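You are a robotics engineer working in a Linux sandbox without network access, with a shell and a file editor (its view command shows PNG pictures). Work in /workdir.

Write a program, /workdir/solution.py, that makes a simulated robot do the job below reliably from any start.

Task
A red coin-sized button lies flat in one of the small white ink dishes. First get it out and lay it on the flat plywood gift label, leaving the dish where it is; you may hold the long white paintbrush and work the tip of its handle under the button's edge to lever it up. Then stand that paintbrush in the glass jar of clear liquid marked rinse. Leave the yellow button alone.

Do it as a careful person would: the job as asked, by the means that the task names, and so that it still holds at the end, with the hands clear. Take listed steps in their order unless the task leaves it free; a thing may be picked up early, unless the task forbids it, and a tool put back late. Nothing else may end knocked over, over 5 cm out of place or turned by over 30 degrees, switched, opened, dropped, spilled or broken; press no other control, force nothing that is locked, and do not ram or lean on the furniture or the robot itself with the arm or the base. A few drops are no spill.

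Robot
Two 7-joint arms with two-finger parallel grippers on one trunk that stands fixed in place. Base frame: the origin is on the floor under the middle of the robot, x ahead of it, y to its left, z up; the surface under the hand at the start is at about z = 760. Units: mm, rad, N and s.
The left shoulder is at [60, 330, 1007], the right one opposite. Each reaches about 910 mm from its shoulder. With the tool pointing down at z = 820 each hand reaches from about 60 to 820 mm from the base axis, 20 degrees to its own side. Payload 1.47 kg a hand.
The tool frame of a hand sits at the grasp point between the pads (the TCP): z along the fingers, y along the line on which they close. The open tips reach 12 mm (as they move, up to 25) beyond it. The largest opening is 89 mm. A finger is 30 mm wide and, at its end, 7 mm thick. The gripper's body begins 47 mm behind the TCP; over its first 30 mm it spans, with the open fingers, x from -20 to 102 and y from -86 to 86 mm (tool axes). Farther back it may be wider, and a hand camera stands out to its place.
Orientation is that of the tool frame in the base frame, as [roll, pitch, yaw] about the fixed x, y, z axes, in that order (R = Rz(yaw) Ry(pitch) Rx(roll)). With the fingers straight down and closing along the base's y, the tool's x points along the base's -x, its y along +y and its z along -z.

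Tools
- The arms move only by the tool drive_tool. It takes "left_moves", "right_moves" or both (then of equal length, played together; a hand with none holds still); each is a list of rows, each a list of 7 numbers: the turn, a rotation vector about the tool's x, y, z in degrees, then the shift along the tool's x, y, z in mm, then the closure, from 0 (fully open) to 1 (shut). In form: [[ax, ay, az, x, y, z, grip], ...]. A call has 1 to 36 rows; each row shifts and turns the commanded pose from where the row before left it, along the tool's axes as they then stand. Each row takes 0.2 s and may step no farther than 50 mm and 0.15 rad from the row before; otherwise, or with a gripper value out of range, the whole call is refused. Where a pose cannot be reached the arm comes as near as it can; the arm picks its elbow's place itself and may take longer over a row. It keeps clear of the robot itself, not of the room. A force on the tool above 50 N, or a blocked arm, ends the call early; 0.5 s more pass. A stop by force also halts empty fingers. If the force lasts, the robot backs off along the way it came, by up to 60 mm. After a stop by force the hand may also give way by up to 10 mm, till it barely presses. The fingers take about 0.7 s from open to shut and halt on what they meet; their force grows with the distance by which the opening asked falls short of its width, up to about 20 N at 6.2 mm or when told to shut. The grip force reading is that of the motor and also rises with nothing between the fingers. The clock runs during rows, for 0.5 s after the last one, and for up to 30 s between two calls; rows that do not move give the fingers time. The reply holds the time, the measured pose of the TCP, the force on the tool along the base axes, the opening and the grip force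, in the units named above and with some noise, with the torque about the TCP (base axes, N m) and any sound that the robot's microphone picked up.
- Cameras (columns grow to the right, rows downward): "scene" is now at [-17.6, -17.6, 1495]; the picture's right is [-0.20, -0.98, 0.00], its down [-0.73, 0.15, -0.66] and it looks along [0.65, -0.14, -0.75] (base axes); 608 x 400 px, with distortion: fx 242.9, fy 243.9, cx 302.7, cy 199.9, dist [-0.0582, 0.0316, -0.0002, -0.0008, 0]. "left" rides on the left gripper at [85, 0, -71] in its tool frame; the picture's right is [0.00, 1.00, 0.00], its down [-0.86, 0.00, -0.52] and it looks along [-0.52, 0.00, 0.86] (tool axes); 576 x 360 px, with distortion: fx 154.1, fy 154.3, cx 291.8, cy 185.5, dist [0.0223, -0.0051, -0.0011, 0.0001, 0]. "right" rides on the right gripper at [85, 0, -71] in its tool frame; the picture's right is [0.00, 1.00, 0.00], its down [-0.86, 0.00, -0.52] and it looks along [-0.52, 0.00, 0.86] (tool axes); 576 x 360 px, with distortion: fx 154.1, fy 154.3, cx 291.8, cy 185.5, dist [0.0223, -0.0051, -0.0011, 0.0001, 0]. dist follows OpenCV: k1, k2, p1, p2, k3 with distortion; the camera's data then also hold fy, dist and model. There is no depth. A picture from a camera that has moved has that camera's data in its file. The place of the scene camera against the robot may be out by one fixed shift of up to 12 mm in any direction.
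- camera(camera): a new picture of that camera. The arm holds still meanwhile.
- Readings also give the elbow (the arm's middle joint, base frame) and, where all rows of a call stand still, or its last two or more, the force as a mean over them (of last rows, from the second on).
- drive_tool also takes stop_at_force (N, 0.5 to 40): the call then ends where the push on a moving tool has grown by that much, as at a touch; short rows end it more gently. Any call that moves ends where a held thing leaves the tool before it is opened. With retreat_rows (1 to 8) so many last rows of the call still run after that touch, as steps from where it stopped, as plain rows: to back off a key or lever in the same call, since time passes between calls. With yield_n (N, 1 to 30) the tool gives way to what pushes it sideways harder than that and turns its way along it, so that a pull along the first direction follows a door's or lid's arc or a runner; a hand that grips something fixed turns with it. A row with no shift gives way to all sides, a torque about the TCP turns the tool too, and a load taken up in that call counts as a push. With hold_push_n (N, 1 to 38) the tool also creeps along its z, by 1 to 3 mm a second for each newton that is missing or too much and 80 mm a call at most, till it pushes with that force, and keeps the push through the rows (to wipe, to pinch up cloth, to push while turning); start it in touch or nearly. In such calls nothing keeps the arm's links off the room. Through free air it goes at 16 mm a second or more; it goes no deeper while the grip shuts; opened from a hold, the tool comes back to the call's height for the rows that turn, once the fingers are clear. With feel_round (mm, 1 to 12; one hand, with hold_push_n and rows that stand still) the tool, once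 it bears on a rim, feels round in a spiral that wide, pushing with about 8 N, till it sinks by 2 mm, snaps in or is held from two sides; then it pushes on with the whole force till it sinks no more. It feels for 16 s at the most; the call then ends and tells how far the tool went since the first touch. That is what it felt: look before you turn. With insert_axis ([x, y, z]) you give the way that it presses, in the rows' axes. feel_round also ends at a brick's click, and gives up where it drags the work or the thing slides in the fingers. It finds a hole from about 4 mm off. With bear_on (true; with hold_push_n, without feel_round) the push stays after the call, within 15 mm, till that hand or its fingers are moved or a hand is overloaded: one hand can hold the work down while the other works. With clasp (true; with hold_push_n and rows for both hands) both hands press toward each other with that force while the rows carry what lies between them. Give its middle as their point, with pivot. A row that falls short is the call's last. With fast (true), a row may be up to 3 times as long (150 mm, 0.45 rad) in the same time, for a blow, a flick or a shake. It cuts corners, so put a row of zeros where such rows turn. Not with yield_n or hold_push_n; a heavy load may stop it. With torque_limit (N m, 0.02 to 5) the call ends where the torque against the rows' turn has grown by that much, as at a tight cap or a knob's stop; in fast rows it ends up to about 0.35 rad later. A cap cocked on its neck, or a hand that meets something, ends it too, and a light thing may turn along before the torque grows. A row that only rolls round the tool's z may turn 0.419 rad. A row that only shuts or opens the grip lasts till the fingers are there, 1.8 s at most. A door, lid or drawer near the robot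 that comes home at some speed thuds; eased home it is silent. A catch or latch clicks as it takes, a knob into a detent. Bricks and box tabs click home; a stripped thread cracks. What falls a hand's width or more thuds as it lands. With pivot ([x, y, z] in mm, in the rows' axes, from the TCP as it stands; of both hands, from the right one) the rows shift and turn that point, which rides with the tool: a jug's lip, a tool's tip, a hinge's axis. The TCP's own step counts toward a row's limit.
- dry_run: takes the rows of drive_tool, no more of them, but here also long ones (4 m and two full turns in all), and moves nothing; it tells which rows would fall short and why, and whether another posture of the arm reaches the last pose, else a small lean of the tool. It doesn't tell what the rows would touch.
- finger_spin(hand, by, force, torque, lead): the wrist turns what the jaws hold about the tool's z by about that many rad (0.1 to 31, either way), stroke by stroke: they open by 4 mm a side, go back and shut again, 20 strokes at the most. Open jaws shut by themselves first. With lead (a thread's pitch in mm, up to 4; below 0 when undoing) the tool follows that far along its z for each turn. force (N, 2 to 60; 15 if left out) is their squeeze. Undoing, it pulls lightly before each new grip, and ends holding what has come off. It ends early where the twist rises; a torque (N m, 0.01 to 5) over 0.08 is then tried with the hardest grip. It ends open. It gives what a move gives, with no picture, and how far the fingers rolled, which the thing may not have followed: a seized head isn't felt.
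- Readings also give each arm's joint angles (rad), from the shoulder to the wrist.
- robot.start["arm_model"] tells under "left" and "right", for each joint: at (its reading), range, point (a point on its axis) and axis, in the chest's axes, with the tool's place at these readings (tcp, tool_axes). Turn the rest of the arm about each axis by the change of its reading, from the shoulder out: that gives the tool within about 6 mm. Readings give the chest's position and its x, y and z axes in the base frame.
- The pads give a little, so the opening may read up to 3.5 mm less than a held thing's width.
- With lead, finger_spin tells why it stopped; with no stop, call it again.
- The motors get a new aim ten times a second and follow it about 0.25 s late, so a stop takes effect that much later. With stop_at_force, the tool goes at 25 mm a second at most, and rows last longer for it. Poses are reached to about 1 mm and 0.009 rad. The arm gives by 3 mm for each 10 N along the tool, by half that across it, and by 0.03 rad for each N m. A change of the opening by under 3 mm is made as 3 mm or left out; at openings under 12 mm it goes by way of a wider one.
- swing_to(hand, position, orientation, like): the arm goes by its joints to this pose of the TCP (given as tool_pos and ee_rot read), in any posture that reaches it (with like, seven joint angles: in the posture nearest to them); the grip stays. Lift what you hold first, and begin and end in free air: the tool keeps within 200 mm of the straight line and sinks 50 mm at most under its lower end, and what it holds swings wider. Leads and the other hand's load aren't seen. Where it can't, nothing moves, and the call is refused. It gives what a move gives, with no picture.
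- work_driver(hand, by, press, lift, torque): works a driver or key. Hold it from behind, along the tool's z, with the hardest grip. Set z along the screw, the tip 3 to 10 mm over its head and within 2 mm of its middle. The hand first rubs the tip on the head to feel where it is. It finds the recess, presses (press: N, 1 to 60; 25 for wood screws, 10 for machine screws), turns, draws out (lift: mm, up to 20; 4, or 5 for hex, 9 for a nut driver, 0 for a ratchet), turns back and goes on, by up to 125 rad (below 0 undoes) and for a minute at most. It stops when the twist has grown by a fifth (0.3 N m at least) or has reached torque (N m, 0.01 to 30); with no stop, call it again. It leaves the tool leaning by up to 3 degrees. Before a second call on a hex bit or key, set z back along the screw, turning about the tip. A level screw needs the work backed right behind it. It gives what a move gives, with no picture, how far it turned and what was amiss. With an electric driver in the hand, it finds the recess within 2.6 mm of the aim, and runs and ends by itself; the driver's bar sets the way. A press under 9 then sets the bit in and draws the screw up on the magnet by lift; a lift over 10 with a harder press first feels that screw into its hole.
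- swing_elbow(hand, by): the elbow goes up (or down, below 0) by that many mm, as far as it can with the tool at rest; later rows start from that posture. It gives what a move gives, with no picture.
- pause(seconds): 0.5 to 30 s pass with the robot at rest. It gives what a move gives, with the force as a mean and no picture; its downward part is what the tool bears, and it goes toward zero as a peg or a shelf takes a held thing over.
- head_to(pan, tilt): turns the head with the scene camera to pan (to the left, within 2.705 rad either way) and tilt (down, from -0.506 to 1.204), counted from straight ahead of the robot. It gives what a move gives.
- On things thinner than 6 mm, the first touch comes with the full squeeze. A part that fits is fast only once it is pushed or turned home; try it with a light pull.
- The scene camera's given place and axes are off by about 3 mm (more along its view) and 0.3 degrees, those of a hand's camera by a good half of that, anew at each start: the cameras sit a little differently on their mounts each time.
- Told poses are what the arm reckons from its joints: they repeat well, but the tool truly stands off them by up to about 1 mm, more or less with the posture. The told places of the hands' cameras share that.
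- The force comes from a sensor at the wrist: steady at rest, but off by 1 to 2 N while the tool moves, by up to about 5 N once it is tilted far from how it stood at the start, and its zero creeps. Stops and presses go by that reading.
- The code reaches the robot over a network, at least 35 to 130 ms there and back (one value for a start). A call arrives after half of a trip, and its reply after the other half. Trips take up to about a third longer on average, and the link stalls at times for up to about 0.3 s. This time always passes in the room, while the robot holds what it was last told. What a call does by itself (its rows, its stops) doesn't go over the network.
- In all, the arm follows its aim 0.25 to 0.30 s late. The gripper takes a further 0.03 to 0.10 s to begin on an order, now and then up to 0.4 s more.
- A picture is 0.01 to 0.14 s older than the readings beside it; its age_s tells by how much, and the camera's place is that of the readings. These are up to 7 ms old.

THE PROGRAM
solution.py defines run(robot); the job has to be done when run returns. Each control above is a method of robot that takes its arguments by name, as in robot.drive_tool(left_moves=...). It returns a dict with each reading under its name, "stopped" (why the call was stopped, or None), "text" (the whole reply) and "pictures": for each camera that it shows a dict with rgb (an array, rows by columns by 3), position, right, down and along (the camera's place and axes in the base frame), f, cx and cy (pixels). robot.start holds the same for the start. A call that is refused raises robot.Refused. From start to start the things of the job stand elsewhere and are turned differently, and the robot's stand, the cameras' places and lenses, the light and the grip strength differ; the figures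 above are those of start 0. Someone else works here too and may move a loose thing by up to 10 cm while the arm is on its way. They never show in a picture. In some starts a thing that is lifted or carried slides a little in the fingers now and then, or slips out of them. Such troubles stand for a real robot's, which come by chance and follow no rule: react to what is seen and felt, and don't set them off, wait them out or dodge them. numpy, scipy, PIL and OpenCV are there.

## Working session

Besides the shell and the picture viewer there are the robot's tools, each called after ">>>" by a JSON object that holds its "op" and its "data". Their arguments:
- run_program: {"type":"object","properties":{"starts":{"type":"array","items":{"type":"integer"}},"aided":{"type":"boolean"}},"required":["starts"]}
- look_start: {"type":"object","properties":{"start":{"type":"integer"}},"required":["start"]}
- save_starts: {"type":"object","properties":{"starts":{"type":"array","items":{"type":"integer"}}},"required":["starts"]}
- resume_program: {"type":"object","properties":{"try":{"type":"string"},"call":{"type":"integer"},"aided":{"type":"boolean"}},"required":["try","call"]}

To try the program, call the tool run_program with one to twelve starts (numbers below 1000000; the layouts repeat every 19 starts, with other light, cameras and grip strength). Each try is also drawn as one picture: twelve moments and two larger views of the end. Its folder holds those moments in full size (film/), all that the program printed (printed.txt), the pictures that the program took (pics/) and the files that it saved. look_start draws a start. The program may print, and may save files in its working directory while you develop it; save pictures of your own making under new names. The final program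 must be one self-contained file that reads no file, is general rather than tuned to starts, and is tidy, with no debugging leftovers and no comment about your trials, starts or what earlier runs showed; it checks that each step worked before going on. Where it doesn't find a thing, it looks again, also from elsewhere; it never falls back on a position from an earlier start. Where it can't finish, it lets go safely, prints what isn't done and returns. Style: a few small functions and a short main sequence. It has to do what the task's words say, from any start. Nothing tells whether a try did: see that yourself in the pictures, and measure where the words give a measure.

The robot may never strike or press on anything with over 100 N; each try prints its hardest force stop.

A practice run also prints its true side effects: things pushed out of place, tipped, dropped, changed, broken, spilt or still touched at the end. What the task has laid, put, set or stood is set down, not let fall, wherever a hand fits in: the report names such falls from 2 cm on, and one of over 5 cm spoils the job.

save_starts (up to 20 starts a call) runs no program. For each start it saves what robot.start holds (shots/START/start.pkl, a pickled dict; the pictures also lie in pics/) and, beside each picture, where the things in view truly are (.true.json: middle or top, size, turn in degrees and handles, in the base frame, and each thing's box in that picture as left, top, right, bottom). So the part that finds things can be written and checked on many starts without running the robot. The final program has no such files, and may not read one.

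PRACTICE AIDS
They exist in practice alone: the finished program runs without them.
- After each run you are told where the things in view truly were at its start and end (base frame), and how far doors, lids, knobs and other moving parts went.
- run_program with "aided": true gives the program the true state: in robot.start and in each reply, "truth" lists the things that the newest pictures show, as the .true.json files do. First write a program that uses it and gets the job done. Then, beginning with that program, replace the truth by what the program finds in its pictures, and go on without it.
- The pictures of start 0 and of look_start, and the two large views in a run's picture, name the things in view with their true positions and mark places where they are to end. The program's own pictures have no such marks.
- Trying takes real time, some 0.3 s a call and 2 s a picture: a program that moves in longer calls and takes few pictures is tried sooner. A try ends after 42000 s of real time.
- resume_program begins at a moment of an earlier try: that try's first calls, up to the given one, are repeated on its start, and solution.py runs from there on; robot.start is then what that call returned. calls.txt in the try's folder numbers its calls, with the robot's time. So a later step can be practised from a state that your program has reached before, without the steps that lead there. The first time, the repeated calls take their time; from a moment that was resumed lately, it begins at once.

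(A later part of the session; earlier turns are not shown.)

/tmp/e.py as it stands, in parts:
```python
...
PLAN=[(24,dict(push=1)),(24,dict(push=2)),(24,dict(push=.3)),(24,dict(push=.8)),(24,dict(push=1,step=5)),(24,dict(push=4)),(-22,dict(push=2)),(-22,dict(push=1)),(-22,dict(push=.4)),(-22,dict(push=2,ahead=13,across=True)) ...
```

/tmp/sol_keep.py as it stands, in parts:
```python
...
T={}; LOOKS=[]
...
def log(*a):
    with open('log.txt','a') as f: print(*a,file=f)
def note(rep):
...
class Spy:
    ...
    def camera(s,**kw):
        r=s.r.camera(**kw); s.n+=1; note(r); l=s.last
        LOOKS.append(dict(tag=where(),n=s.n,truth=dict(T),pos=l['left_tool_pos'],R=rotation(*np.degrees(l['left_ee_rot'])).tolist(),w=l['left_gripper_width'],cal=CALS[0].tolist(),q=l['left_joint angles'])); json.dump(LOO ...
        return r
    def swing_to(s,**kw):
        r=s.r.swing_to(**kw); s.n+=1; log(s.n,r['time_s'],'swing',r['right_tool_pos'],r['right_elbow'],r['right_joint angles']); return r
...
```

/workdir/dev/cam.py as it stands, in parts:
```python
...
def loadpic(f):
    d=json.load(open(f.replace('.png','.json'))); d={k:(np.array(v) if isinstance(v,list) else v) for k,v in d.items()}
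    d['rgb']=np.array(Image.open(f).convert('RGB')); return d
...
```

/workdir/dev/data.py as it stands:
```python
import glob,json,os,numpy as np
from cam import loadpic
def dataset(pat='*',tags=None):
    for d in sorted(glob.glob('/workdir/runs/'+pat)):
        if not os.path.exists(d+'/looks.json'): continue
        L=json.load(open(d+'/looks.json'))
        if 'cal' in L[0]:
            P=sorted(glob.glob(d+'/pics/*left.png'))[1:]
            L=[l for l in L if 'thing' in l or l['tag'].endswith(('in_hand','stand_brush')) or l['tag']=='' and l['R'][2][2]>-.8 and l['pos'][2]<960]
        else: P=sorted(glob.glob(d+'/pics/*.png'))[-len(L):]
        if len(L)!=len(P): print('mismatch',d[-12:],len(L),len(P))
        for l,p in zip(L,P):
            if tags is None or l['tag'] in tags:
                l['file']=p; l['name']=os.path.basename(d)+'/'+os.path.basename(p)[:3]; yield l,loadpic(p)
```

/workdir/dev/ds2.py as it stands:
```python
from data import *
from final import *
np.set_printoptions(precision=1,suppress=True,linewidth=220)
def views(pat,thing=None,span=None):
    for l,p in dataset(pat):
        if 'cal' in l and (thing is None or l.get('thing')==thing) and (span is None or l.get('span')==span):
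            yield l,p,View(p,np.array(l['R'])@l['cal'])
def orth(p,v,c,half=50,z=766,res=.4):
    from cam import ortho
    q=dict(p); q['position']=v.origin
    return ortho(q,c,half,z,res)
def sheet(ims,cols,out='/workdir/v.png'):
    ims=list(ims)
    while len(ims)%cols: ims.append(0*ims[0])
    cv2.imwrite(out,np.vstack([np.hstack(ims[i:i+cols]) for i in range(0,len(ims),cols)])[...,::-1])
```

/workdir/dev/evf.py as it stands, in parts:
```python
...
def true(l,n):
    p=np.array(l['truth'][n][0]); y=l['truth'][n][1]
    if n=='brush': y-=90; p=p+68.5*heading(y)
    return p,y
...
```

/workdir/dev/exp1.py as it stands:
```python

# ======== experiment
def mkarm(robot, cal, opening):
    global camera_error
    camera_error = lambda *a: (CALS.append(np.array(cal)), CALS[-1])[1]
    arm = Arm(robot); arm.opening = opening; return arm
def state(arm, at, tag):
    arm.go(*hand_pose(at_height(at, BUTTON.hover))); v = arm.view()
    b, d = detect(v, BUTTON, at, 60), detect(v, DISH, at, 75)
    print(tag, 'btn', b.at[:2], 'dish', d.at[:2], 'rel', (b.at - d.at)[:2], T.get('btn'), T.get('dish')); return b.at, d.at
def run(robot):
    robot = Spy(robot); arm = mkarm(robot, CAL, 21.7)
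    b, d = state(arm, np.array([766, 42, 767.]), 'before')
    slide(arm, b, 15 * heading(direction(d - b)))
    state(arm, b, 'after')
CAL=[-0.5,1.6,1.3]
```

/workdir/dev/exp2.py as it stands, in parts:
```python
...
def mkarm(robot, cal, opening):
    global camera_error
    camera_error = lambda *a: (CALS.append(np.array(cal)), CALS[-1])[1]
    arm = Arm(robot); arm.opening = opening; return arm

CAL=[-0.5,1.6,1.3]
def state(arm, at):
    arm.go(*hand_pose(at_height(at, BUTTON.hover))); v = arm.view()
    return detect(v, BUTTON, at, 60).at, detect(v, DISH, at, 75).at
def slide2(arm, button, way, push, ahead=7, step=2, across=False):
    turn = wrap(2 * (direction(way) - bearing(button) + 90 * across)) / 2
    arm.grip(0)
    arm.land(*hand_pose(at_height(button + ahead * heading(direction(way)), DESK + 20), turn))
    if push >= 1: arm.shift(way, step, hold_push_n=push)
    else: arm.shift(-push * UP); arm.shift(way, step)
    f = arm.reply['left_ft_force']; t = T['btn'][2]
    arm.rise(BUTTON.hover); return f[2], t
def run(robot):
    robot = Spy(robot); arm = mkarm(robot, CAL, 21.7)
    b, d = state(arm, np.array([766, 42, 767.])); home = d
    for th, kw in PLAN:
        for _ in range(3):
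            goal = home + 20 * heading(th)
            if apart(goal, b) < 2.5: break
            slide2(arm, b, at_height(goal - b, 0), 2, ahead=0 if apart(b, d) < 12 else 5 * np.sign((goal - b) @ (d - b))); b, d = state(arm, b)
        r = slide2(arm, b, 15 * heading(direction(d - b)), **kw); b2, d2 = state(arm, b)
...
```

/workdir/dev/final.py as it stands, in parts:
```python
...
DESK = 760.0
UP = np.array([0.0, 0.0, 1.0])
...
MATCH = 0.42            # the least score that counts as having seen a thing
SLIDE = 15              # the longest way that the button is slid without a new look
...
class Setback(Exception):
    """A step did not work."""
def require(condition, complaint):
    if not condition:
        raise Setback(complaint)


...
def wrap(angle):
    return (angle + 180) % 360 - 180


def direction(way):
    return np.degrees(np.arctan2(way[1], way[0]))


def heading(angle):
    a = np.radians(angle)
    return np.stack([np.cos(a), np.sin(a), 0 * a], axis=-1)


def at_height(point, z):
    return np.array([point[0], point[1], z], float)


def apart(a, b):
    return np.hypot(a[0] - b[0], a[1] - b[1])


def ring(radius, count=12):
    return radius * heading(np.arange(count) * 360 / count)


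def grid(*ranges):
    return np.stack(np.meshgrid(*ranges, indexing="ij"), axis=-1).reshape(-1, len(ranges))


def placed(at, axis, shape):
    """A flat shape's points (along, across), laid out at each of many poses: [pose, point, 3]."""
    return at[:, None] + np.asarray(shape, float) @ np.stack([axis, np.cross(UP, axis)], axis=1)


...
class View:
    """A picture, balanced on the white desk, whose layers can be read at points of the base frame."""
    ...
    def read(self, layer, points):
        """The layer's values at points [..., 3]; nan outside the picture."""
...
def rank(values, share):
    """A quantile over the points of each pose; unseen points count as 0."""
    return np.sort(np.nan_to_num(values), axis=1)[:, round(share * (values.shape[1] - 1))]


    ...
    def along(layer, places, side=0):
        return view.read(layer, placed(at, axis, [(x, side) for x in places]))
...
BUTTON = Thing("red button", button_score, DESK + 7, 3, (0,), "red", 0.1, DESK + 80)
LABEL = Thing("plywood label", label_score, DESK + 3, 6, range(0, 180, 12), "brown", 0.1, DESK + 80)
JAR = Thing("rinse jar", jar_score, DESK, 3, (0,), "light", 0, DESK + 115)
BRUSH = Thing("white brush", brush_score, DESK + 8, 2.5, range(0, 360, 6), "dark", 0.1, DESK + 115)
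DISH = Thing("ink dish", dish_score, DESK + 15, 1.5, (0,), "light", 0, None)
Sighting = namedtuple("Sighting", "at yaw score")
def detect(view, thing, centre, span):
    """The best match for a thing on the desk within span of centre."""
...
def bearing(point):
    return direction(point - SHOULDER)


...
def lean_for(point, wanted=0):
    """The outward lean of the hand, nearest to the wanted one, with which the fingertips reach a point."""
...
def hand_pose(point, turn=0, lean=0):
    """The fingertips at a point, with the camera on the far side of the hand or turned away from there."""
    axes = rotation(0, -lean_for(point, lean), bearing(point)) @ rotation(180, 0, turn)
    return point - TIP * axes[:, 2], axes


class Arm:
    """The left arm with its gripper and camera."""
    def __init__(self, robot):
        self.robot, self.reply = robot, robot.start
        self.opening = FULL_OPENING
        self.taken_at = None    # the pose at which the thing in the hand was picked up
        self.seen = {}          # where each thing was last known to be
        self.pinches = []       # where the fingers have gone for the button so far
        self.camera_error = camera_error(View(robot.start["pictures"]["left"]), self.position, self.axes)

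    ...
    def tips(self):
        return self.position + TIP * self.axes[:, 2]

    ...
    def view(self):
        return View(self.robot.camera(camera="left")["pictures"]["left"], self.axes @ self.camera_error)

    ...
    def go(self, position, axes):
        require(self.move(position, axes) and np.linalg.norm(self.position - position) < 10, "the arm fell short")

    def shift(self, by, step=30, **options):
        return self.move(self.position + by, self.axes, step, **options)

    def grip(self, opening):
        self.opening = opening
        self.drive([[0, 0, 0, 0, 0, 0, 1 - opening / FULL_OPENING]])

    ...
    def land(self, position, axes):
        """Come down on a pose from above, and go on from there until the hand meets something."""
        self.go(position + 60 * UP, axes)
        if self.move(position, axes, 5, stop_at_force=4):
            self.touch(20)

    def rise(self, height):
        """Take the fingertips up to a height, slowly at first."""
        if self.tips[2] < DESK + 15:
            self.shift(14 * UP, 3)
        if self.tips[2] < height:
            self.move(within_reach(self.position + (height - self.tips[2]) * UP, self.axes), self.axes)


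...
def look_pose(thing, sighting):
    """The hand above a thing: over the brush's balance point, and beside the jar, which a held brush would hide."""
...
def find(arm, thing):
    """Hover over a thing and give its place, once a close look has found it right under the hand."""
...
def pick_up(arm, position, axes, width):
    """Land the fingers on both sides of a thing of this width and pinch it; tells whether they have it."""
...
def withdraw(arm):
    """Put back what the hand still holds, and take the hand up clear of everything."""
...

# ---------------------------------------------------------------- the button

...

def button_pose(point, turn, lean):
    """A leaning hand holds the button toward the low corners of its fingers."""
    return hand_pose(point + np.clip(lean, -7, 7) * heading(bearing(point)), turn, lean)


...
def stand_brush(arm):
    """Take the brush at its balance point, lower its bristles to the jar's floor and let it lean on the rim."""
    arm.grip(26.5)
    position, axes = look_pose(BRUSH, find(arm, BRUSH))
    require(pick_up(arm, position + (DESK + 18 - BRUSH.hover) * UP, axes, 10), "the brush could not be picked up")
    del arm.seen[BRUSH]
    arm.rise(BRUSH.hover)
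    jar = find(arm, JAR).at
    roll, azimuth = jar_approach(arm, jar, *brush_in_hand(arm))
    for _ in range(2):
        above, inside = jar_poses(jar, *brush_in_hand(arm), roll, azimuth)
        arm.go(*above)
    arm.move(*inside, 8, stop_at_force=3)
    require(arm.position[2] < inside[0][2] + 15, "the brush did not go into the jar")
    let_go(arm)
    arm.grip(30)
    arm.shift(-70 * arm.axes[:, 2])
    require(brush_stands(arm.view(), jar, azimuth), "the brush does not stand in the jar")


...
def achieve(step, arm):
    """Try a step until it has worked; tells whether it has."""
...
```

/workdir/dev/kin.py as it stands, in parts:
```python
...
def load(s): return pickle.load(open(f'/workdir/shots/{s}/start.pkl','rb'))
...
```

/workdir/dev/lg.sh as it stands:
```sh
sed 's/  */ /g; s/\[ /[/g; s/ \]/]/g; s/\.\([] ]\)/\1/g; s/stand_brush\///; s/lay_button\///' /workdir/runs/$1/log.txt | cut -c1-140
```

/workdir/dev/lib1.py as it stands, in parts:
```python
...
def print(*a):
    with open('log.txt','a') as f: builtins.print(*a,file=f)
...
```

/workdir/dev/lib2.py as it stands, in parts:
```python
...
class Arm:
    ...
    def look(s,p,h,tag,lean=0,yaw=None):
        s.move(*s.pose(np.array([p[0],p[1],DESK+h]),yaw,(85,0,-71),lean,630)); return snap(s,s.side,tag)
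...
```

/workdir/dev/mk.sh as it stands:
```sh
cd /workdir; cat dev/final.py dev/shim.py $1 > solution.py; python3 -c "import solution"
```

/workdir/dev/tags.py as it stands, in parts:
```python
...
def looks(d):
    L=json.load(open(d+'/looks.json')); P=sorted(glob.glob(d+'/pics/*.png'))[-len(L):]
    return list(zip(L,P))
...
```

>>> {"op": "resume_program", "data": {"try": "018_start105", "call": 53, "aided": true}}

```text
start 105: the program ran to its end; ended at 511 s after 230 calls; force stops 0; side effects: none; picture: runs/021_start105/film.png
truly, at the start (base frame, mm): red two-hole button middle [749.0, 34.0, 768.0], turned -90.0 degrees; plywood gift label middle [484.0, 73.0, 761.0], turned 51.0 degrees; white filbert brush middle [711.0, -23.0, 767.0], turned 47.0 degrees; rinse jar middle [346.0, -110.0, 792.0], turned -17.0 degrees; yellow two-hole button middle [400.0, -100.0, 762.0], turned -90.0 degrees; platform lid middle [611.0, 229.0, 774.0], turned to -0.2 degrees (shut 0.0, open 172.0)
truly, at the end (base frame, mm): plywood gift label middle [484.0, 73.0, 761.0], turned 51.0 degrees; white filbert brush middle [709.0, -25.0, 767.0], turned 47.0 degrees; rinse jar middle [346.0, -110.0, 792.0], turned -17.0 degrees; dish of thinned peach ink middle [751.0, 19.0, 769.0], turned -92.0 degrees; dish of thinned rose ink middle [843.0, 31.0, 769.0], turned -90.0 degrees; three-colour ink swatch middle [782.0, 115.0, 761.0], its own corners [[750.0, 146.0, 760.0], [750.0, 83.0, 762.0], [813.0, 83.0, 762.0], [813.0, 146.0, 760.0]], 100% lying open; grey ink swatch middle [855.0, 115.0, 761.0], its own corners [[824.0, 146.0, 760.0], [824.0, 83.0, 762.0], [886.0, 83.0, 762.0], [886.0, 146.0, 760.0]], 100% lying open; white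 card middle [762.0, -101.0, 763.0], its own corners [[707.0, -32.0, 762.0], [709.0, -171.0, 763.0], [817.0, -170.0, 763.0], [815.0, -30.0, 763.0]], 100% lying open; stained paper towel middle [758.0, -104.0, 762.0], its own corners [[611.0, -18.0, 762.0], [622.0, -207.0, 762.0], [906.0, -190.0, 762.0], [895.0, -1.0, 762.0]], 100% lying open; craft mat middle [761.0, -105.0, 761.0], turned -90.0 degrees; black ink cube lid middle [750.0, 210.0, 776.0], turned -90.0 degrees; black ink cube middle [750.0, 210.0, 768.0], turned -90.0 degrees; platform lid middle [611.0, 229.0, 774.0], turned to -0.2 degrees (shut 0.0, open 172.0); spare white card middle [1005.0, 0.0, 760.0], its own corners [[947.0, 67.0, 760.0], [955.0, -73.0, 760.0], [1063.0, -67.0, 760.0], [1055.0, 72.0, 760.0]], 100% lying open; stamping platform middle [612.0, 231.0, 769.0], turned -90.0 degrees; rose ink cap middle [816.0, -257.0, 843.0], turned -90.0 degrees
truly, parts that move: platform lid turns from 0 (shut) to 172 (open) degrees: -0.2 at the start, -0.2 to -0.2 on the way, -0.2 at the end
24 {'push': 1} rel [18.  8.] btn 6 dish 3.0 (0.3, 180)
24 {'push': 2} rel [19.  9.] btn 13 dish 12.5 (2.6, 173)
24 {'push': 0.3} rel [19.  9.] btn 2 dish 0.3 (0.2, 180)
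24 {'push': 0.8} rel [18.  8.] btn 16 dish 14.4 (2.9, 174)
24 {'push': 1, 'step': 5} rel [18. 10.] btn 0 dish 0.3 (0.3, 180)
24 {'push': 4} rel [19.  9.] btn 13 dish 94.6 (4.1, 174)
-22 {'push': 2} rel [19.  8.] btn 10 dish 8.6 (2.1, 174)
-22 {'push': 1} rel [19.  8.] btn 6 dish 96.3 (0.1, 180)
-22 {'push': 0.4} rel [15.  6.] btn 5 dish 91.1 (0.5, 180)
-22 {'push': 2, 'ahead': 13, 'across': True} rel [12.  7.] btn 5 dish 3.6 (2.1, 180)
```

```bash
cd /workdir && python3 - <<'E'
s=open('dev/exp2.py').read()
s=s[:s.index('def state')]+'''
def state(arm, at):
    arm.go(*hand_pose(at_height(at, BUTTON.hover))); v = arm.view()
    return detect(v, BUTTON, at, 60).at, detect(v, DISH, at, 35).at
def slide2(arm, button, way, push=2, lean=32, back=0, step=2):
    arm.grip(0)
    p, axes = hand_pose(at_height(button - back * heading(direction(way)), DESK + 20), 0, lean)
    arm.land(p + 15 * axes[:, 0], axes); z = arm.tips[2]
    arm.shift(way, step, hold_push_n=push)
    f = arm.reply['left_ft_force']; t = T['btn'][2]
    arm.rise(BUTTON.hover); return f, t, round(z, 1)
def run(robot):
    robot = Spy(robot); arm = mkarm(robot, CAL, 21.7)
    b, d = state(arm, np.array([766, 42, 767.]))
    for th, kw in PLAN:
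        goal = d + (0 if th is None else 19 * heading(th))
        r = slide2(arm, b, at_height(goal - b, 0), **kw); b2, d2 = state(arm, b)
        print(th, kw, 'rel', (b - d)[:2].round(), '>', (b2 - d2)[:2].round(), 'dish %.1f' % apart(d, d2), r); b, d = b2, d2
'''
open('dev/exp3.py','w').write(s)
E
cp dev/exp3.py /tmp/e.py; echo "PLAN=[(None,{}),(-22,{}),(None,{}),(70,{}),(None,{}),(160,{}),(None,{}),(250,dict(push=3)),(None,dict(push=3)),(0,dict(push=4)),(None,dict(push=4))]" >> /tmp/e.py; sh dev/mk.sh /tmp/e.py
```

```text
(no output)
```

>>> {"op": "resume_program", "data": {"try": "018_start105", "call": 53, "aided": true}}

```text
start 105: the program ran to its end; ended at 261 s after 90 calls; force stops 0; side effects: none; picture: runs/022_start105/film.png
truly, at the start (base frame, mm): red two-hole button middle [749.0, 34.0, 768.0], turned -90.0 degrees; plywood gift label middle [484.0, 73.0, 761.0], turned 51.0 degrees; white filbert brush middle [711.0, -23.0, 767.0], turned 47.0 degrees; rinse jar middle [346.0, -110.0, 792.0], turned -17.0 degrees; yellow two-hole button middle [400.0, -100.0, 762.0], turned -90.0 degrees; platform lid middle [611.0, 229.0, 774.0], turned to -0.2 degrees (shut 0.0, open 172.0)
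truly, at the end (base frame, mm): red two-hole button middle [752.0, 32.0, 768.0], turned -33.0 degrees; plywood gift label middle [484.0, 73.0, 761.0], turned 51.0 degrees; white filbert brush middle [711.0, -23.0, 767.0], turned 47.0 degrees; rinse jar middle [346.0, -110.0, 792.0], turned -17.0 degrees; dish of thinned peach ink middle [748.0, 34.0, 769.0], turned -90.0 degrees; dish of thinned rose ink middle [843.0, 31.0, 769.0], turned -90.0 degrees; three-colour ink swatch middle [782.0, 115.0, 761.0], its own corners [[750.0, 146.0, 760.0], [750.0, 83.0, 762.0], [813.0, 83.0, 762.0], [813.0, 146.0, 760.0]], 100% lying open; grey ink swatch middle [855.0, 115.0, 761.0], its own corners [[824.0, 146.0, 760.0], [824.0, 83.0, 762.0], [886.0, 83.0, 762.0], [886.0, 146.0, 760.0]], 100% lying open; white card middle [762.0, -99.0, 763.0], its own corners [[709.0, -29.0, 762.0], [708.0, -169.0, 763.0], [816.0, -169.0, 763.0], [817.0, -30.0, 763.0]], 100% lying open; stained paper towel middle [758.0, -102.0, 762.0], its own corners [[612.0, -14.0, 762.0], [620.0, -203.0, 762.0], [904.0, -191.0, 762.0], [897.0, -2.0, 762.0]], 100% lying open; craft mat middle [761.0, -105.0, 761.0], turned -90.0 degrees; black ink cube lid middle [750.0, 210.0, 776.0], turned -90.0 degrees; black ink cube middle [750.0, 210.0, 768.0], turned -90.0 degrees; platform lid middle [611.0, 229.0, 774.0], turned to -0.2 degrees (shut 0.0, open 172.0); spare white card middle [1005.0, 0.0, 760.0], its own corners [[947.0, 67.0, 760.0], [955.0, -73.0, 760.0], [1063.0, -67.0, 760.0], [1055.0, 72.0, 760.0]], 100% lying open; stamping platform middle [612.0, 231.0, 769.0], turned -90.0 degrees
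truly, parts that move: platform lid turns from 0 (shut) to 172 (open) degrees: -0.2 at the start, -0.2 to -0.2 on the way, -0.2 at the end
None {} rel [17.  8.] > [ 2. -0.] dish 0.1 ([0.7, 0.7, 2.6], 180, np.float64(778.3))
-22 {} rel [ 2. -0.] > [17. -7.] dish 0.6 ([-1.0, 0.1, 2.4], 180, np.float64(778.3))
None {} rel [17. -7.] > [ 3. -2.] dish 0.7 ([1.1, 0.7, 3.6], 180, np.float64(778.4))
70 {} rel [ 3. -2.] > [ 3. 19.] dish 0.3 ([-0.9, -0.2, 3.2], 180, np.float64(778.3))
None {} rel [ 3. 19.] > [-0.  0.] dish 0.3 ([-0.4, 0.5, 1.2], 180, np.float64(778.4))
160 {} rel [-0.  0.] > [-15.   7.] dish 0.1 ([0.3, 0.2, 3.9], 180, np.float64(778.3))
None {} rel [-15.   7.] > [-9.  4.] dish 0.7 ([-0.8, 0.5, 0.9], 180, np.float64(778.3))
250 {'push': 3} rel [-9.  4.] > [ -7. -18.] dish 0.7 ([-1.0, 0.6, 1.3], 180, np.float64(778.4))
None {'push': 3} rel [ -7. -18.] > [0. 1.] dish 0.6 ([-1.4, -0.2, 3.3], 180, np.float64(778.4))
0 {'push': 4} rel [0. 1.] > [20.  0.] dish 0.3 ([-0.7, 0.3, 1.3], 180, np.float64(778.5))
None {'push': 4} rel [20.  0.] > [ 5. -2.] dish 1.4 ([1.1, 0.6, 6.5], 180, np.float64(778.4))
```

```bash
cd /workdir && cp dev/final.py dev/final_r018.py && python3 - <<'E'
s=open('dev/final.py').read()
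def rep(a,b):
    global s
    assert s.count(a)==1,a
    s=s.replace(a,b)
a=s.index('# ---------------------------------------------------------------- the button'); b=s.index('def button_pose(')
s=s[:a]+'''# ---------------------------------------------------------------- making room for the fingers

def dishes_near(view, point):
    sightings = [detect(view, DISH, point + corner, 38) for corner in grid([-37, 37], [-37, 37], [0])]
    return [dish.at for dish in sightings if dish.score >= MATCH]


def platform_near(view, point):
    """Points on the pink stamping platform, if that stands beside the point."""
    around = at_height(point, DESK + 16) + np.concatenate([ring(radius, 36) for radius in (21, 25, 29)])
    pink = view.read("pink", around) > 0.18
    return around[pink & (pink.mean() < 0.5)]


def footprint(sighting, along, across):
    return placed(sighting.at[None], heading(sighting.yaw)[None], grid(along, across))[0]


def room(spot, obstacles):
    return np.hypot(*(obstacles - spot)[:, :2].T).min()


def roomier_spot(spot, obstacles):
    """The spot itself if the fingers have room round a button there, or else a short way on toward more room."""
    if room(spot, obstacles) < 31:
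        for _ in range(SLIDE):
            if room(spot, obstacles) < 34.3:
                spot = max(spot + ring(1, 36), key=lambda step: room(step, obstacles))
    return spot


def slide(arm, point, way, in_dish=False):
    """Drag a thing along under the shut fingertips, which reach only a little behind and beside the point.

    In a dish only their edge presses, on the button's middle, since a button that tips takes the dish along.
    """
    point = at_height(point, DESK + 20)
    if in_dish:
        position, axes = hand_pose(point, lean=32)
        position += 15 * axes[:, 0]
    else:
        position, axes = hand_pose(point + 7 * heading(direction(way)), wrap(2 * (direction(way) - bearing(point))) / 2)
    arm.grip(0)
    arm.land(position, axes)
    if arm.tips[2] - 15 * arm.axes[2, 0] < DESK + 13.5:
        arm.shift(way, 2, hold_push_n=2.5)
    arm.rise(BUTTON.hover)


def free_button(arm):
    """Find the button; slide it on while something is in the fingers' way, or pinches there have not held."""
    label, jar = find(arm, LABEL), find(arm, JAR)
    plywood = footprint(label, range(-45, 46, 2), range(-25, 26, 2))
    for _ in range(6):
        brush = footprint(find(arm, BRUSH), range(-182, 45, 3), [0])
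        button = goal = find(arm, BUTTON).at
        view = arm.view()
        dishes = dishes_near(view, button)
        obstacles = [brush, jar.at + ring(36, 72)] + ([dish + ring(35, 72) for dish in dishes] or [platform_near(view, button)])
        if room(button, plywood) > 2:
            obstacles.append(plywood)
            if sum(apart(button, pinch) < SLIDE for pinch in arm.pinches) > 1:
                goal = button + SLIDE * heading(direction(label.at - button))
        goal = roomier_spot(goal, np.concatenate(obstacles))
        if apart(goal, button) < 2.5:
            return button
        slide(arm, button, goal - button, in_dish=any(apart(button, dish) < 30 for dish in dishes))
    return find(arm, BUTTON).at


def free_brush(arm):
    """Find the brush; draw it on along its length while a dish is in the fingers' way."""
    for _ in range(3):
        arm.grip(26.5)
        brush = find(arm, BRUSH)
        fingers = footprint(brush, range(-75, -44, 5), [-21, 21])
        if all(room(dish, fingers) > 41 for dish in dishes_near(arm.view(), fingers.mean(axis=0))):
            return brush
        slide(arm, brush.at, 25 * heading(brush.yaw))
    raise Setback("a dish leaves no room to take the brush")


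# ---------------------------------------------------------------- the button

'''+s[b:]
rep('''    arm.grip(26.5)
    position, axes = look_pose(BRUSH, find(arm, BRUSH))
''','''    position, axes = look_pose(BRUSH, free_brush(arm))
''')
open('dev/final.py','w').write(s)
E
cd dev && cat > dn.py <<'E'
from ds2 import *
import time
R=[];t=time.process_time();n=0
for l,p,v in views('01[0156]*','brush',130):
    if l['w']>30 or l['w']<20: continue
    b=detect(v,BRUSH,np.array(l['pos']),130)
    if b.score<MATCH: continue
    f=footprint(b, range(-75, -44, 5), [-21, 21]); d=dishes_near(v,f.mean(axis=0)); n+=1
    R.append(round(min([room(x,f) for x in d],default=99)))
print(sorted(R))
for n in ('147','169','190','211'):
    p=loadpic(f'/workdir/runs/018_start105/pics/{n}_left.png'); v=View(p); b=detect(v,BRUSH,np.array([740,-60,768]),130)
    f=footprint(b, range(-75, -44, 5), [-21, 21]); print(n,[round(room(x,f)) for x in dishes_near(v,f.mean(axis=0))])
out=[]
for l,p,v in views('0[012]*','btn',130):
    b=detect(v,BUTTON,np.array(l['pos']),130)
    if b.score<MATCH or apart(b.at,l['pos'])>20: continue
    d=dishes_near(v,b.at); out.append((round(b.at[0]/50)*50,len(d),tuple(sorted({round(apart(x,b.at)/5)*5 for x in d})), round(max([apart(x,y) for x in d for y in d if apart(x,y)<40],default=0))))
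from collections import Counter
print(sorted(Counter(out).items()))
E
python3 dn.py 2>&1 | grep -v mismatch
```

```text
[45, 45, 45, 46, 46, 46, 46, 47, 47, 47, 47, 47, 48, 48, 49, 99, 99, 99, 99, 99, 99, 99, 99, 99, 99, 99, 99, 99, 99, 99, 99, 99, 99, 99, 99]
147 [29]
169 [25]
190 [24]
211 [24, 24]
[((250, 0, (), 0), 1), ((300, 0, (), 0), 36), ((350, 0, (), 0), 24), ((400, 0, (), 0), 10), ((450, 0, (), 0), 57), ((500, 0, (), 0), 15), ((550, 0, (), 0), 9), ((550, 1, (95,), 0), 1), ((600, 0, (), 0), 16), ((650, 0, (), 0), 59), ((650, 1, (55,), 0), 1), ((650, 1, (70,), 0), 2), ((650, 1, (75,), 0), 1), ((650, 1, (80,), 0), 1), ((700, 1, (15,), 0), 2), ((700, 1, (20,), 0), 34), ((700, 1, (50,), 0), 5), ((700, 1, (55,), 0), 1), ((700, 1, (60,), 0), 2), ((700, 1, (65,), 0), 2), ((700, 1, (70,), 0), 4), ((700, 2, (60,), 0), 2), ((700, 4, (0,), 0), 36), ((750, 1, (65,), 0), 3), ((750, 2, (5,), 0), 2), ((750, 2, (20,), 2), 1), ((750, 2, (25,), 0), 1), ((750, 2, (65,), 0), 5), ((750, 2, (65,), 1), 2), ((750, 3, (5,), 1), 1), ((750, 4, (0,), 0), 50), ((750, 4, (5,), 0), 1), ((750, 4, (5,), 2), 1)]
```

```bash
cd /workdir/dev && cat > dn2.py <<'E'
from ds2 import *
import pickle
C=[]
for l,p,v in views('0[012]*',None,130):
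    t=l['truth']
    if l.get('thing') not in('btn','brush') or l['pos'][2]>910: continue
    first=json.load(open(os.path.dirname(l['file'])+'/../looks.json'))
    b0=[x['truth']['btn'][0] for x in first if 'btn' in x['truth']][0]
    d=t['dish'][0] if 'dish' in t else b0
    if d[0]>690 and apart(d,l['pos'])<85: C.append((l,p,at_height(d,DESK+15)))
pickle.dump(C,open('/tmp/dish.pkl','wb'))
bad=[];sc=[]
for l,p,d in C:
    v=View(p,np.array(l['R'])@l['cal']); s=detect(v,DISH,d,6); sc.append((l['thing'],s.score))
    if s.score<.55: bad.append((s.score,orth(p,v,d,48,775,.5)))
for k in('btn','brush'): print(k,len([1 for a,b in sc if a==k]),np.percentile([b for a,b in sc if a==k],[0,5,25,50]).round(2).tolist())
print(len(bad)); sheet([b[1] for b in sorted(bad,key=lambda b:b[0])[::max(1,len(bad)//18)][:18]],6)
E
python3 dn2.py 2>&1 | grep -v mismatch
```

```text
btn 193 [0.5, 0.64, 0.87, 0.97]
brush 241 [0.06, 0.18, 0.28, 0.41]
174
```

View /workdir/v.png

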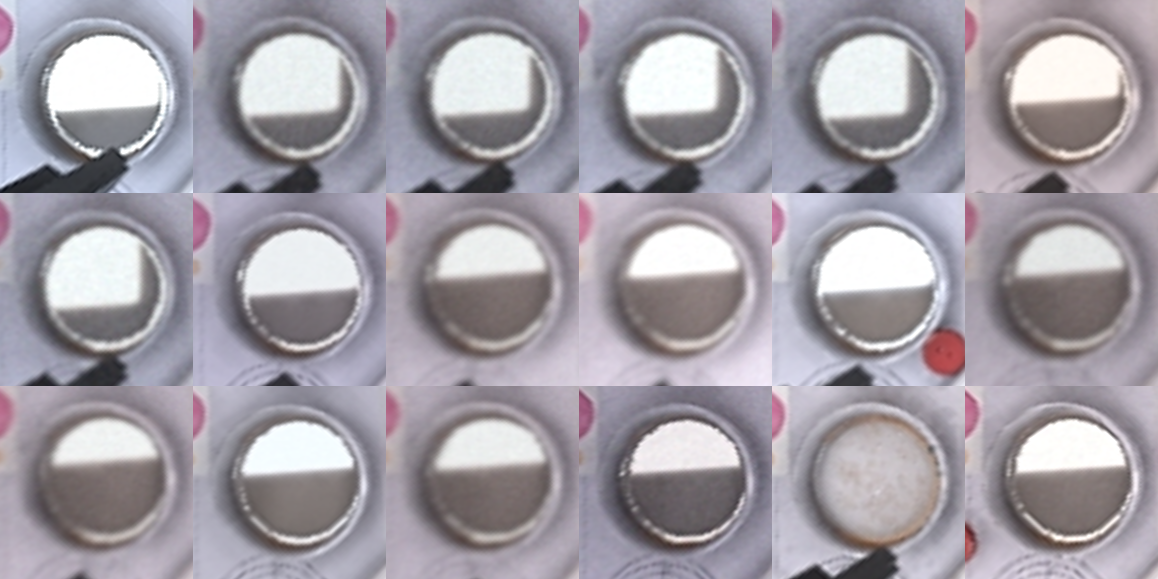

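```bash
cd /workdir/dev && cat > dn3.py <<'E'
from ds2 import *
import pickle
C=pickle.load(open('/tmp/dish.pkl','rb'))[::2]
V=[(l,View(p,np.array(l['R'])@l['cal']),d) for l,p,d in C]
N=[(l,v) for l,p,v in views('01[1345]*',None,130) if l['pos'][0]<620][::4]
def mk(kind,r,q):
    def sc(view,at,axis):
        rim,pool,glare=(view.read('light',at[:,None]+ring(x,24)) for x in (37.5,32.5,r))
        if kind==0: return rank(np.maximum(rim-pool,glare-rim),q)/.3
        if kind==1: return rank(np.maximum(rim-pool,(glare>rim+.1)*.25),q)/.3
        if kind==2: return rank(np.maximum(rim,glare)-pool,q)/.3
    return DISH._replace(score=sc)
for kind,r,q in [(0,28,.25),(0,29.5,.25),(2,28,.25),(2,26,.25)]:
    D=mk(kind,r,q); S=[detect(v,D,d,12) for l,v,d in V]
    e=[apart(s.at,d) for s,(l,v,d) in zip(S,V)]; k=np.array([l['thing']=='btn' for l,v,d in V]); sc=np.array([s.score for s in S]); e=np.array(e)
    fp=[detect(v,D,np.array(l['pos']),60).score for l,v in N]
    print(kind,r,q,'btn',np.percentile(sc[k],[0,5]).round(2).tolist(),'brush',np.percentile(sc[~k],[0,5,25]).round(2).tolist(),'err',np.percentile(e[k],[50,95,100]).round(1).tolist(),np.percentile(e[~k],[50,95,100]).round(1).tolist(),'fp',np.sort(fp)[-3:].round(2).tolist(),len(fp))
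E
python3 dn3.py 2>&1 | grep -v mismatch
```

```text
(no output)
```

```bash
cd /workdir/dev && python3 dn3.py > /tmp/o.txt 2>&1; echo rc $?; grep -v mismatch /tmp/o.txt | tail; free -m | head -2
```

```text
rc 137
               total        used        free      shared  buff/cache   available
Mem:            3984         231        3855          13          43        3753bash:  6458 Killed                     python3 dn3.py > /tmp/o.txt 2>&1
```

```bash
cd /workdir/dev && python3 - <<'E'
s=open('dn3.py').read()
s=s.replace("V=[(l,View(p,np.array(l['R'])@l['cal']),d) for l,p,d in C]","def slim(v):\n    v.layers={'light':v.layers['light']}; return v\nV=[(l,slim(View(p,np.array(l['R'])@l['cal'])),d) for l,p,d in C]").replace("N=[(l,v) for","N=[(l,slim(v)) for")
open('dn3.py','w').write(s)
E
python3 dn3.py > /tmp/o.txt 2>&1; grep -v mismatch /tmp/o.txt | tail
```

```text
0 28 0.25 btn [0.62, 0.71] brush [0.53, 0.59, 0.64] err [0.8, 1.6, 3.0] [1.4, 6.3, 6.9] fp [0.47999998927116394, 0.47999998927116394, 0.49000000953674316] 95
0 29.5 0.25 btn [0.6, 0.71] brush [0.53, 0.58, 0.63] err [0.8, 1.4, 2.1] [1.4, 5.5, 6.9] fp [0.47999998927116394, 0.47999998927116394, 0.49000000953674316] 95
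2 28 0.25 btn [0.62, 0.74] brush [0.52, 0.55, 0.6] err [0.8, 1.6, 2.1] [1.6, 5.9, 6.6] fp [0.49000000953674316, 0.49000000953674316, 0.49000000953674316] 95
2 26 0.25 btn [0.63, 0.72] brush [0.54, 0.56, 0.62] err [0.9, 1.8, 2.0] [1.3, 7.2, 7.6] fp [0.46000000834465027, 0.47999998927116394, 0.49000000953674316] 95
```

```bash
cd /workdir && python3 - <<'E'
s=open('dev/final.py').read()
def rep(a,b):
    global s
    assert s.count(a)==1,a
    s=s.replace(a,b)
rep('''        self.pinches = []  ''','''        self.dishes = []        # the dishes that were last seen around the button
        self.pinches = []  ''')
rep('''        dishes = dishes_near(view, button)
''','''        dishes = dishes_near(view, button)
        arm.dishes = dishes or arm.dishes
''')
rep("for dish in dishes_near(arm.view(), fingers.mean(axis=0))):","for dish in arm.dishes):")
open('dev/final.py','w').write(s)
s=open('dev/exp1.py').read()
s=s[:s.index('def state')]+'''
CAL=[-0.5,1.6,1.3]
def run(robot):
    robot = Spy(robot); arm = mkarm(robot, CAL, max(robot.start['left_gripper_width'], 0))
    withdraw(arm)
    print(achieve(lay_button, arm), achieve(stand_brush, arm)); withdraw(arm); note(robot.camera(camera='scene')); log('END', T)
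'''
open('dev/exp4.py','w').write(s)
E
sh dev/mk.sh dev/exp4.py
```

```text
(no output)
```

>>> {"op": "resume_program", "data": {"try": "018_start105", "call": 93, "aided": true}}

```text
start 105: the program ran to its end; ended at 347 s after 120 calls; force stops 0; side effects: none; picture: runs/023_start105/film.png
truly, at the start (base frame, mm): red two-hole button middle [749.0, 34.0, 768.0], turned -90.0 degrees; plywood gift label middle [484.0, 73.0, 761.0], turned 51.0 degrees; white filbert brush middle [711.0, -23.0, 767.0], turned 47.0 degrees; rinse jar middle [346.0, -110.0, 792.0], turned -17.0 degrees; yellow two-hole button middle [400.0, -100.0, 762.0], turned -90.0 degrees; platform lid middle [611.0, 229.0, 774.0], turned to -0.2 degrees (shut 0.0, open 172.0)
truly, at the end (base frame, mm): red two-hole button middle [487.0, 71.0, 765.0], turned -41.0 degrees; plywood gift label middle [484.0, 73.0, 761.0], turned 51.0 degrees; white filbert brush middle [388.0, -91.0, 853.0], turned -68.0 degrees; rinse jar middle [346.0, -110.0, 792.0], turned -17.0 degrees; yellow two-hole button middle [400.0, -100.0, 762.0], turned -90.0 degrees
truly, parts that move: platform lid turns from 0 (shut) to 172 (open) degrees: -0.2 at the start, -0.2 to -0.2 on the way, -0.2 at the end; spray pump slides from 0 (shut) to 6 (open) mm: -0 at the start, -0 to -0 on the way, -0 at the end
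Setback: a dish leaves no room to take the brush.
True True
```

```bash
cd /workdir && sh dev/lg.sh 023_start105 | sed -n '/set_down/,$p' | grep -A22 -m1 'free_brush' | sed 's/free_brush\///' | cut -c1-125; sh dev/lg.sh 023_start105 | tail -n 1
```

```text
56 244.4 grip [486.3 71.5 865] [-180 0 -31] w 26.8 0.1 F [-0.2 0.3 0.2] 
57 247.6 find [714.8 -27.6 900.1] [-178 -9 -42] w 26.8 0.0 F [-0.3 0.3 0.2] 
 SEE brush 130 0.9 [762.5 -70.6] 317 err [1.4 -0.9]
59 249.7 slide/grip [715.2 -27.5 899] [-178 -9 -42] w 0.0 22.7 F [-0.3 0.1 0.2] 
60 251.1 slide/land [758.4 -70.2 863.5] [-175 -22 -44] w 0.0 23.1 F [-0.4 0.5 -0.1] 
61 254.5 slide/land [759.1 -70.7 803.9] [-175 -22 -44] w 0.0 22.5 F [-0.6 0 0.8] 
62 256.8 slide/land/touch [759 -70.8 801] [-175 -22 -44] w 0.0 22.5 F [-0.7 0 1.1] TOUCH
 T brush([710, -23, 768], 48, 91)
63 260.0 slide [763.3 -79.2 800.4] [-175 -22 -44] w 0.0 22.2 F [-1.1 0.1 2.4] 
 T brush([712, -30, 768], 49, 91)
64 261.4 slide/rise [759.6 -77 862.5] [-175 -22 -44] w 0.0 21.8 F [-0.6 0.1 0.9] 
 T brush([712, -30, 768], 49, 90)
65 262.6 grip [759.2 -76.6 862.8] [-175 -22 -44] w 26.8 0.0 F [-0.6 0.3 0.3] 
66 263.9 find [714.6 -28.4 898.8] [-178 -9 -43] w 26.8 0.1 F [-0.5 0.1 -0.2] 
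 SEE brush 130 0.9 [765.7 -75.9] 320 err [2 -0.9]
68 265.2 slide/grip [714.9 -27.9 899.3] [-178 -9 -43] w 0.0 22.9 F [-0.6 0.2 0.2] 
69 267.2 slide/land [762.8 -75.9 865] [-175 -23 -41] w 0.0 22.4 F [-0.7 0.4 0.5] 
70 271.2 slide/land [761.9 -75.5 801] [-175 -23 -41] w 0.0 23.2 F [-0.4 0.3 1.1] 
 T brush([711, -30, 768], 49, 91)
71 272.6 slide/land/touch [762.3 -75.4 800.9] [-175 -23 -41] w 0.0 22.0 F [-0.6 0.4 1.6] TOUCH
 T brush([712, -29, 768], 49, 91)
72 275.9 slide [765.3 -81.5 800.7] [-175 -23 -41] w 0.0 22.5 F [-1 0.3 1.7] 
 T brush([714, -31, 768], 48, 91)
END {'btn': ([487, 71, 765], -41, 180), 'label': ([484, 73, 761], 51, 0), 'brush': ([388, -91, 853], -68, 139), 'jar': ([346, -110, 792], -1
```

```bash
cd /workdir && python3 - <<'E'
s=open('dev/final.py').read()
a='''        position, axes = hand_pose(point + 7 * heading(direction(way)), wrap(2 * (direction(way) - bearing(point))) / 2)
'''
assert a in s
s=s.replace(a,'''        point += 7 * heading(direction(way))
        position, axes = hand_pose(point, wrap(2 * (direction(way) - bearing(point))) / 2, lean_for(point + way))
''')
open('dev/final.py','w').write(s)
E
sh dev/mk.sh dev/exp4.py
```

```text
(no output)
```

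>>> {"op": "resume_program", "data": {"try": "018_start105", "call": 93, "aided": true}}

```text
start 105: the program ran to its end; ended at 329 s after 116 calls; force stops 0; side effects: none; picture: runs/024_start105/film.png
truly, at the start (base frame, mm): red two-hole button middle [749.0, 34.0, 768.0], turned -90.0 degrees; plywood gift label middle [484.0, 73.0, 761.0], turned 51.0 degrees; white filbert brush middle [711.0, -23.0, 767.0], turned 47.0 degrees; rinse jar middle [346.0, -110.0, 792.0], turned -17.0 degrees; yellow two-hole button middle [400.0, -100.0, 762.0], turned -90.0 degrees; platform lid middle [611.0, 229.0, 774.0], turned to -0.2 degrees (shut 0.0, open 172.0)
truly, at the end (base frame, mm): red two-hole button middle [487.0, 72.0, 765.0], turned -40.0 degrees; plywood gift label middle [484.0, 73.0, 761.0], turned 51.0 degrees; white filbert brush middle [388.0, -91.0, 853.0], turned -68.0 degrees; rinse jar middle [346.0, -110.0, 792.0], turned -17.0 degrees; yellow two-hole button middle [400.0, -100.0, 762.0], turned -90.0 degrees
truly, parts that move: platform lid turns from 0 (shut) to 172 (open) degrees: -0.2 at the start, -0.2 to -0.2 on the way, -0.2 at the end; spray pump slides from 0 (shut) to 6 (open) mm: -0 at the start, -0 to -0 on the way, -0 at the end
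Setback: a dish leaves no room to take the brush.
True True
```

>>> {"op": "resume_program", "data": {"try": "018_start105", "call": 53, "aided": true}}

```text
start 105: the program ran to its end; ended at 240 s after 102 calls; force stops 0; side effects: none; picture: runs/025_start105/film.png
truly, at the start (base frame, mm): red two-hole button middle [749.0, 34.0, 768.0], turned -90.0 degrees; plywood gift label middle [484.0, 73.0, 761.0], turned 51.0 degrees; white filbert brush middle [711.0, -23.0, 767.0], turned 47.0 degrees; rinse jar middle [346.0, -110.0, 792.0], turned -17.0 degrees; yellow two-hole button middle [400.0, -100.0, 762.0], turned -90.0 degrees; platform lid middle [611.0, 229.0, 774.0], turned to -0.2 degrees (shut 0.0, open 172.0)
truly, at the end (base frame, mm): red two-hole button middle [484.0, 73.0, 765.0], turned -41.0 degrees; plywood gift label middle [484.0, 73.0, 761.0], turned 51.0 degrees; white filbert brush middle [389.0, -92.0, 853.0], turned -68.0 degrees; rinse jar middle [346.0, -110.0, 792.0], turned -17.0 degrees; yellow two-hole button middle [400.0, -100.0, 762.0], turned -90.0 degrees
truly, parts that move: platform lid turns from 0 (shut) to 172 (open) degrees: -0.2 at the start, -0.2 to -0.2 on the way, -0.2 at the end
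True True
```

```bash
cd /workdir && for r in 024 025; do echo == $r; sh dev/lg.sh ${r}_start105 | grep -A1 ' slide \[\|/slide \[\|SETBACK' | sed 's/free_b[a-z]*\///' | cut -c1-110; sh dev/lg.sh ${r}_start105 | grep 'SEE dish' | awk '$4>0.42' | cut -c1-40 | uniq | tr '\n' ';'; done
```

```text
== 024
63 251.8 slide [773.9 -86.9 801] [-173 -28 -45] w 0.0 22.8 F [-0.8 0.2 0.8] 
 T brush([721, -31, 768], 47, 91)
--
74 267.1 slide [783.6 -92.5 801.6] [-172 -32 -45] w 0.0 22.9 F [-0.9 0.5 0.4] 
 T brush([728, -35, 768], 47, 90)
--
83 281.9 slide [789 -96.5 802.1] [-171 -34 -46] w 0.0 22.4 F [-0.6 0.3 0.4] 
 T brush([733, -37, 768], 47, 90)
 SEE dish 38 0.93 [730.3 23.5] 0 err [1.; SEE dish 38 0.93 [730.4 23.5] 0 err [1.;== 025
27 136.5 slide [757.2 36.6 799.2] [-179 -32 -23] w 0.0 21.9 F [0.9 0.7 3.9] 
 T btn([757, 35, 767], -34, 180)
--
40 154.2 slide [750.4 32.7 799.3] [180 -32 -23] w 0.0 22.0 F [0.8 0.7 3] 
 T btn([750, 33, 767], -34, 180)
 SEE dish 38 1.03 [749.7 33.5] 0 err [0.; SEE dish 38 0.99 [843.9 30.6] 0 err [94; SEE dish 38 0.98 [749.4 33.4] 0 err [0.; SEE dish 38 0.96 [749.4 32.6] 0 err [0.; SEE dish 38 0.95 [749.4 32.7] 0 err [0.; SEE dish 38 0.96 [749.4 32.7] 0 err [0.; SEE dish 38 0.94 [749.4 32.7] 0 err [0.;
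```

```bash
cd /workdir && cat > dev/drops.py <<'E'

# ======== random drops
def run(robot):
    robot = Spy(robot); arm = Arm(robot); rng = np.random.default_rng(int(abs(robot.start['left_tool_pos'][0] * 10)) + SEED)
    robot.swing_to(hand="right", position=[200, -600, 1080], orientation=[np.pi, 0, np.pi / 2], like=robot.start["right_joint angles"])
    home = find(arm, BUTTON).at; label = find(arm, LABEL).at; counts = {'slide': 0}
    global slide
    _slide = slide
    def slide(*a, **k): counts['slide'] += 1; _slide(*a, **k)
    def drop(arm):
        button = at_height(free_button(arm), DESK + 18); lean = lean_for(button); arm.grip(31)
        require(pick_up(arm, *button_pose(button, 0, lean), 24), 'miss'); arm.rise(BUTTON.hover)
        s = max(0, rng.uniform(-0.5, 1)) ** 1.5
        point = at_height(home + s * (label - home) + rng.uniform(0, 22) * heading(rng.uniform(0, 360)), BUTTON.hover)
        arm.go(*hand_pose(point, rng.uniform(-40, 40), lean + rng.uniform(0, 25)))
        if s == 0: arm.shift(-rng.uniform(0, 40) * UP)
        arm.taken_at = None; arm.grip(30)
    import io, contextlib
    for cycle in range(CYCLES):
        out = io.StringIO()
        with contextlib.redirect_stdout(out):
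            achieve(drop, arm); withdraw(arm); note(robot.camera(camera='scene')); log('PLACED', cycle)
            arm.pinches = []; counts['slide'] = 0; arm.seen[BUTTON] = Sighting(home, 0, 1); n0 = robot.n
            try: at = find(arm, BUTTON).at; t = T['btn']
            except Setback: at = home; t = ('?', 0, 0)
            ok = achieve(lay_button, arm)
        print(f"{cycle}@{n0} {(at - home)[:2].round().astype(int).tolist()}{'' if t[2] % 180 < 3 or t[2] % 180 > 177 else t} s{counts['slide']} p{len(arm.pinches)} d{min([apart(d, home) for d in arm.dishes], default=0):.0f}{'' if ok else ' FAIL'}", end=' | ')
        if not ok: break
    else: print('brush', achieve(stand_brush, arm))
    withdraw(arm); note(robot.camera(camera='scene')); log('END', T)
E
cp dev/drops.py /tmp/e.py; echo "SEED=0; CYCLES=9" >> /tmp/e.py; sh dev/mk.sh /tmp/e.py
python3 - <<'E'
import glob,json,numpy as np
seen={}
for f in sorted(glob.glob('/workdir/shots/*/pics/*scene*.true.json')):
    k=int(f.split('/')[3])%19; d=seen.setdefault(k,{})
    for g in glob.glob(f.rsplit('/',1)[0]+'/*.true.json'):
        j=json.load(open(g)); j=j if isinstance(j,list) else j.get('things',j.get('truth',[]))
        for o in j: d[o['name']]=np.array(o['centre'][:2])
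out=[]
for k,d in sorted(seen.items()):
    try: a,b,j=d['yellow two-hole button']+[349,134],d['plywood gift label'],d['rinse jar']
    except KeyError: out.append((k,None)); continue
    t=np.clip((j-a)@(b-a)/((b-a)@(b-a)),0,1); out.append((k,round(float(np.linalg.norm(a+t*(b-a)-j)))))
print(out)
E
```

```text
[(0, 216), (1, 182), (2, 84), (3, 187), (4, 183), (5, 152), (6, 166), (7, 334), (8, 348), (9, 228), (10, 229), (11, 179), (12, 418), (13, 142), (14, 99), (15, 130), (16, 416), (17, 132), (18, 350)]
```

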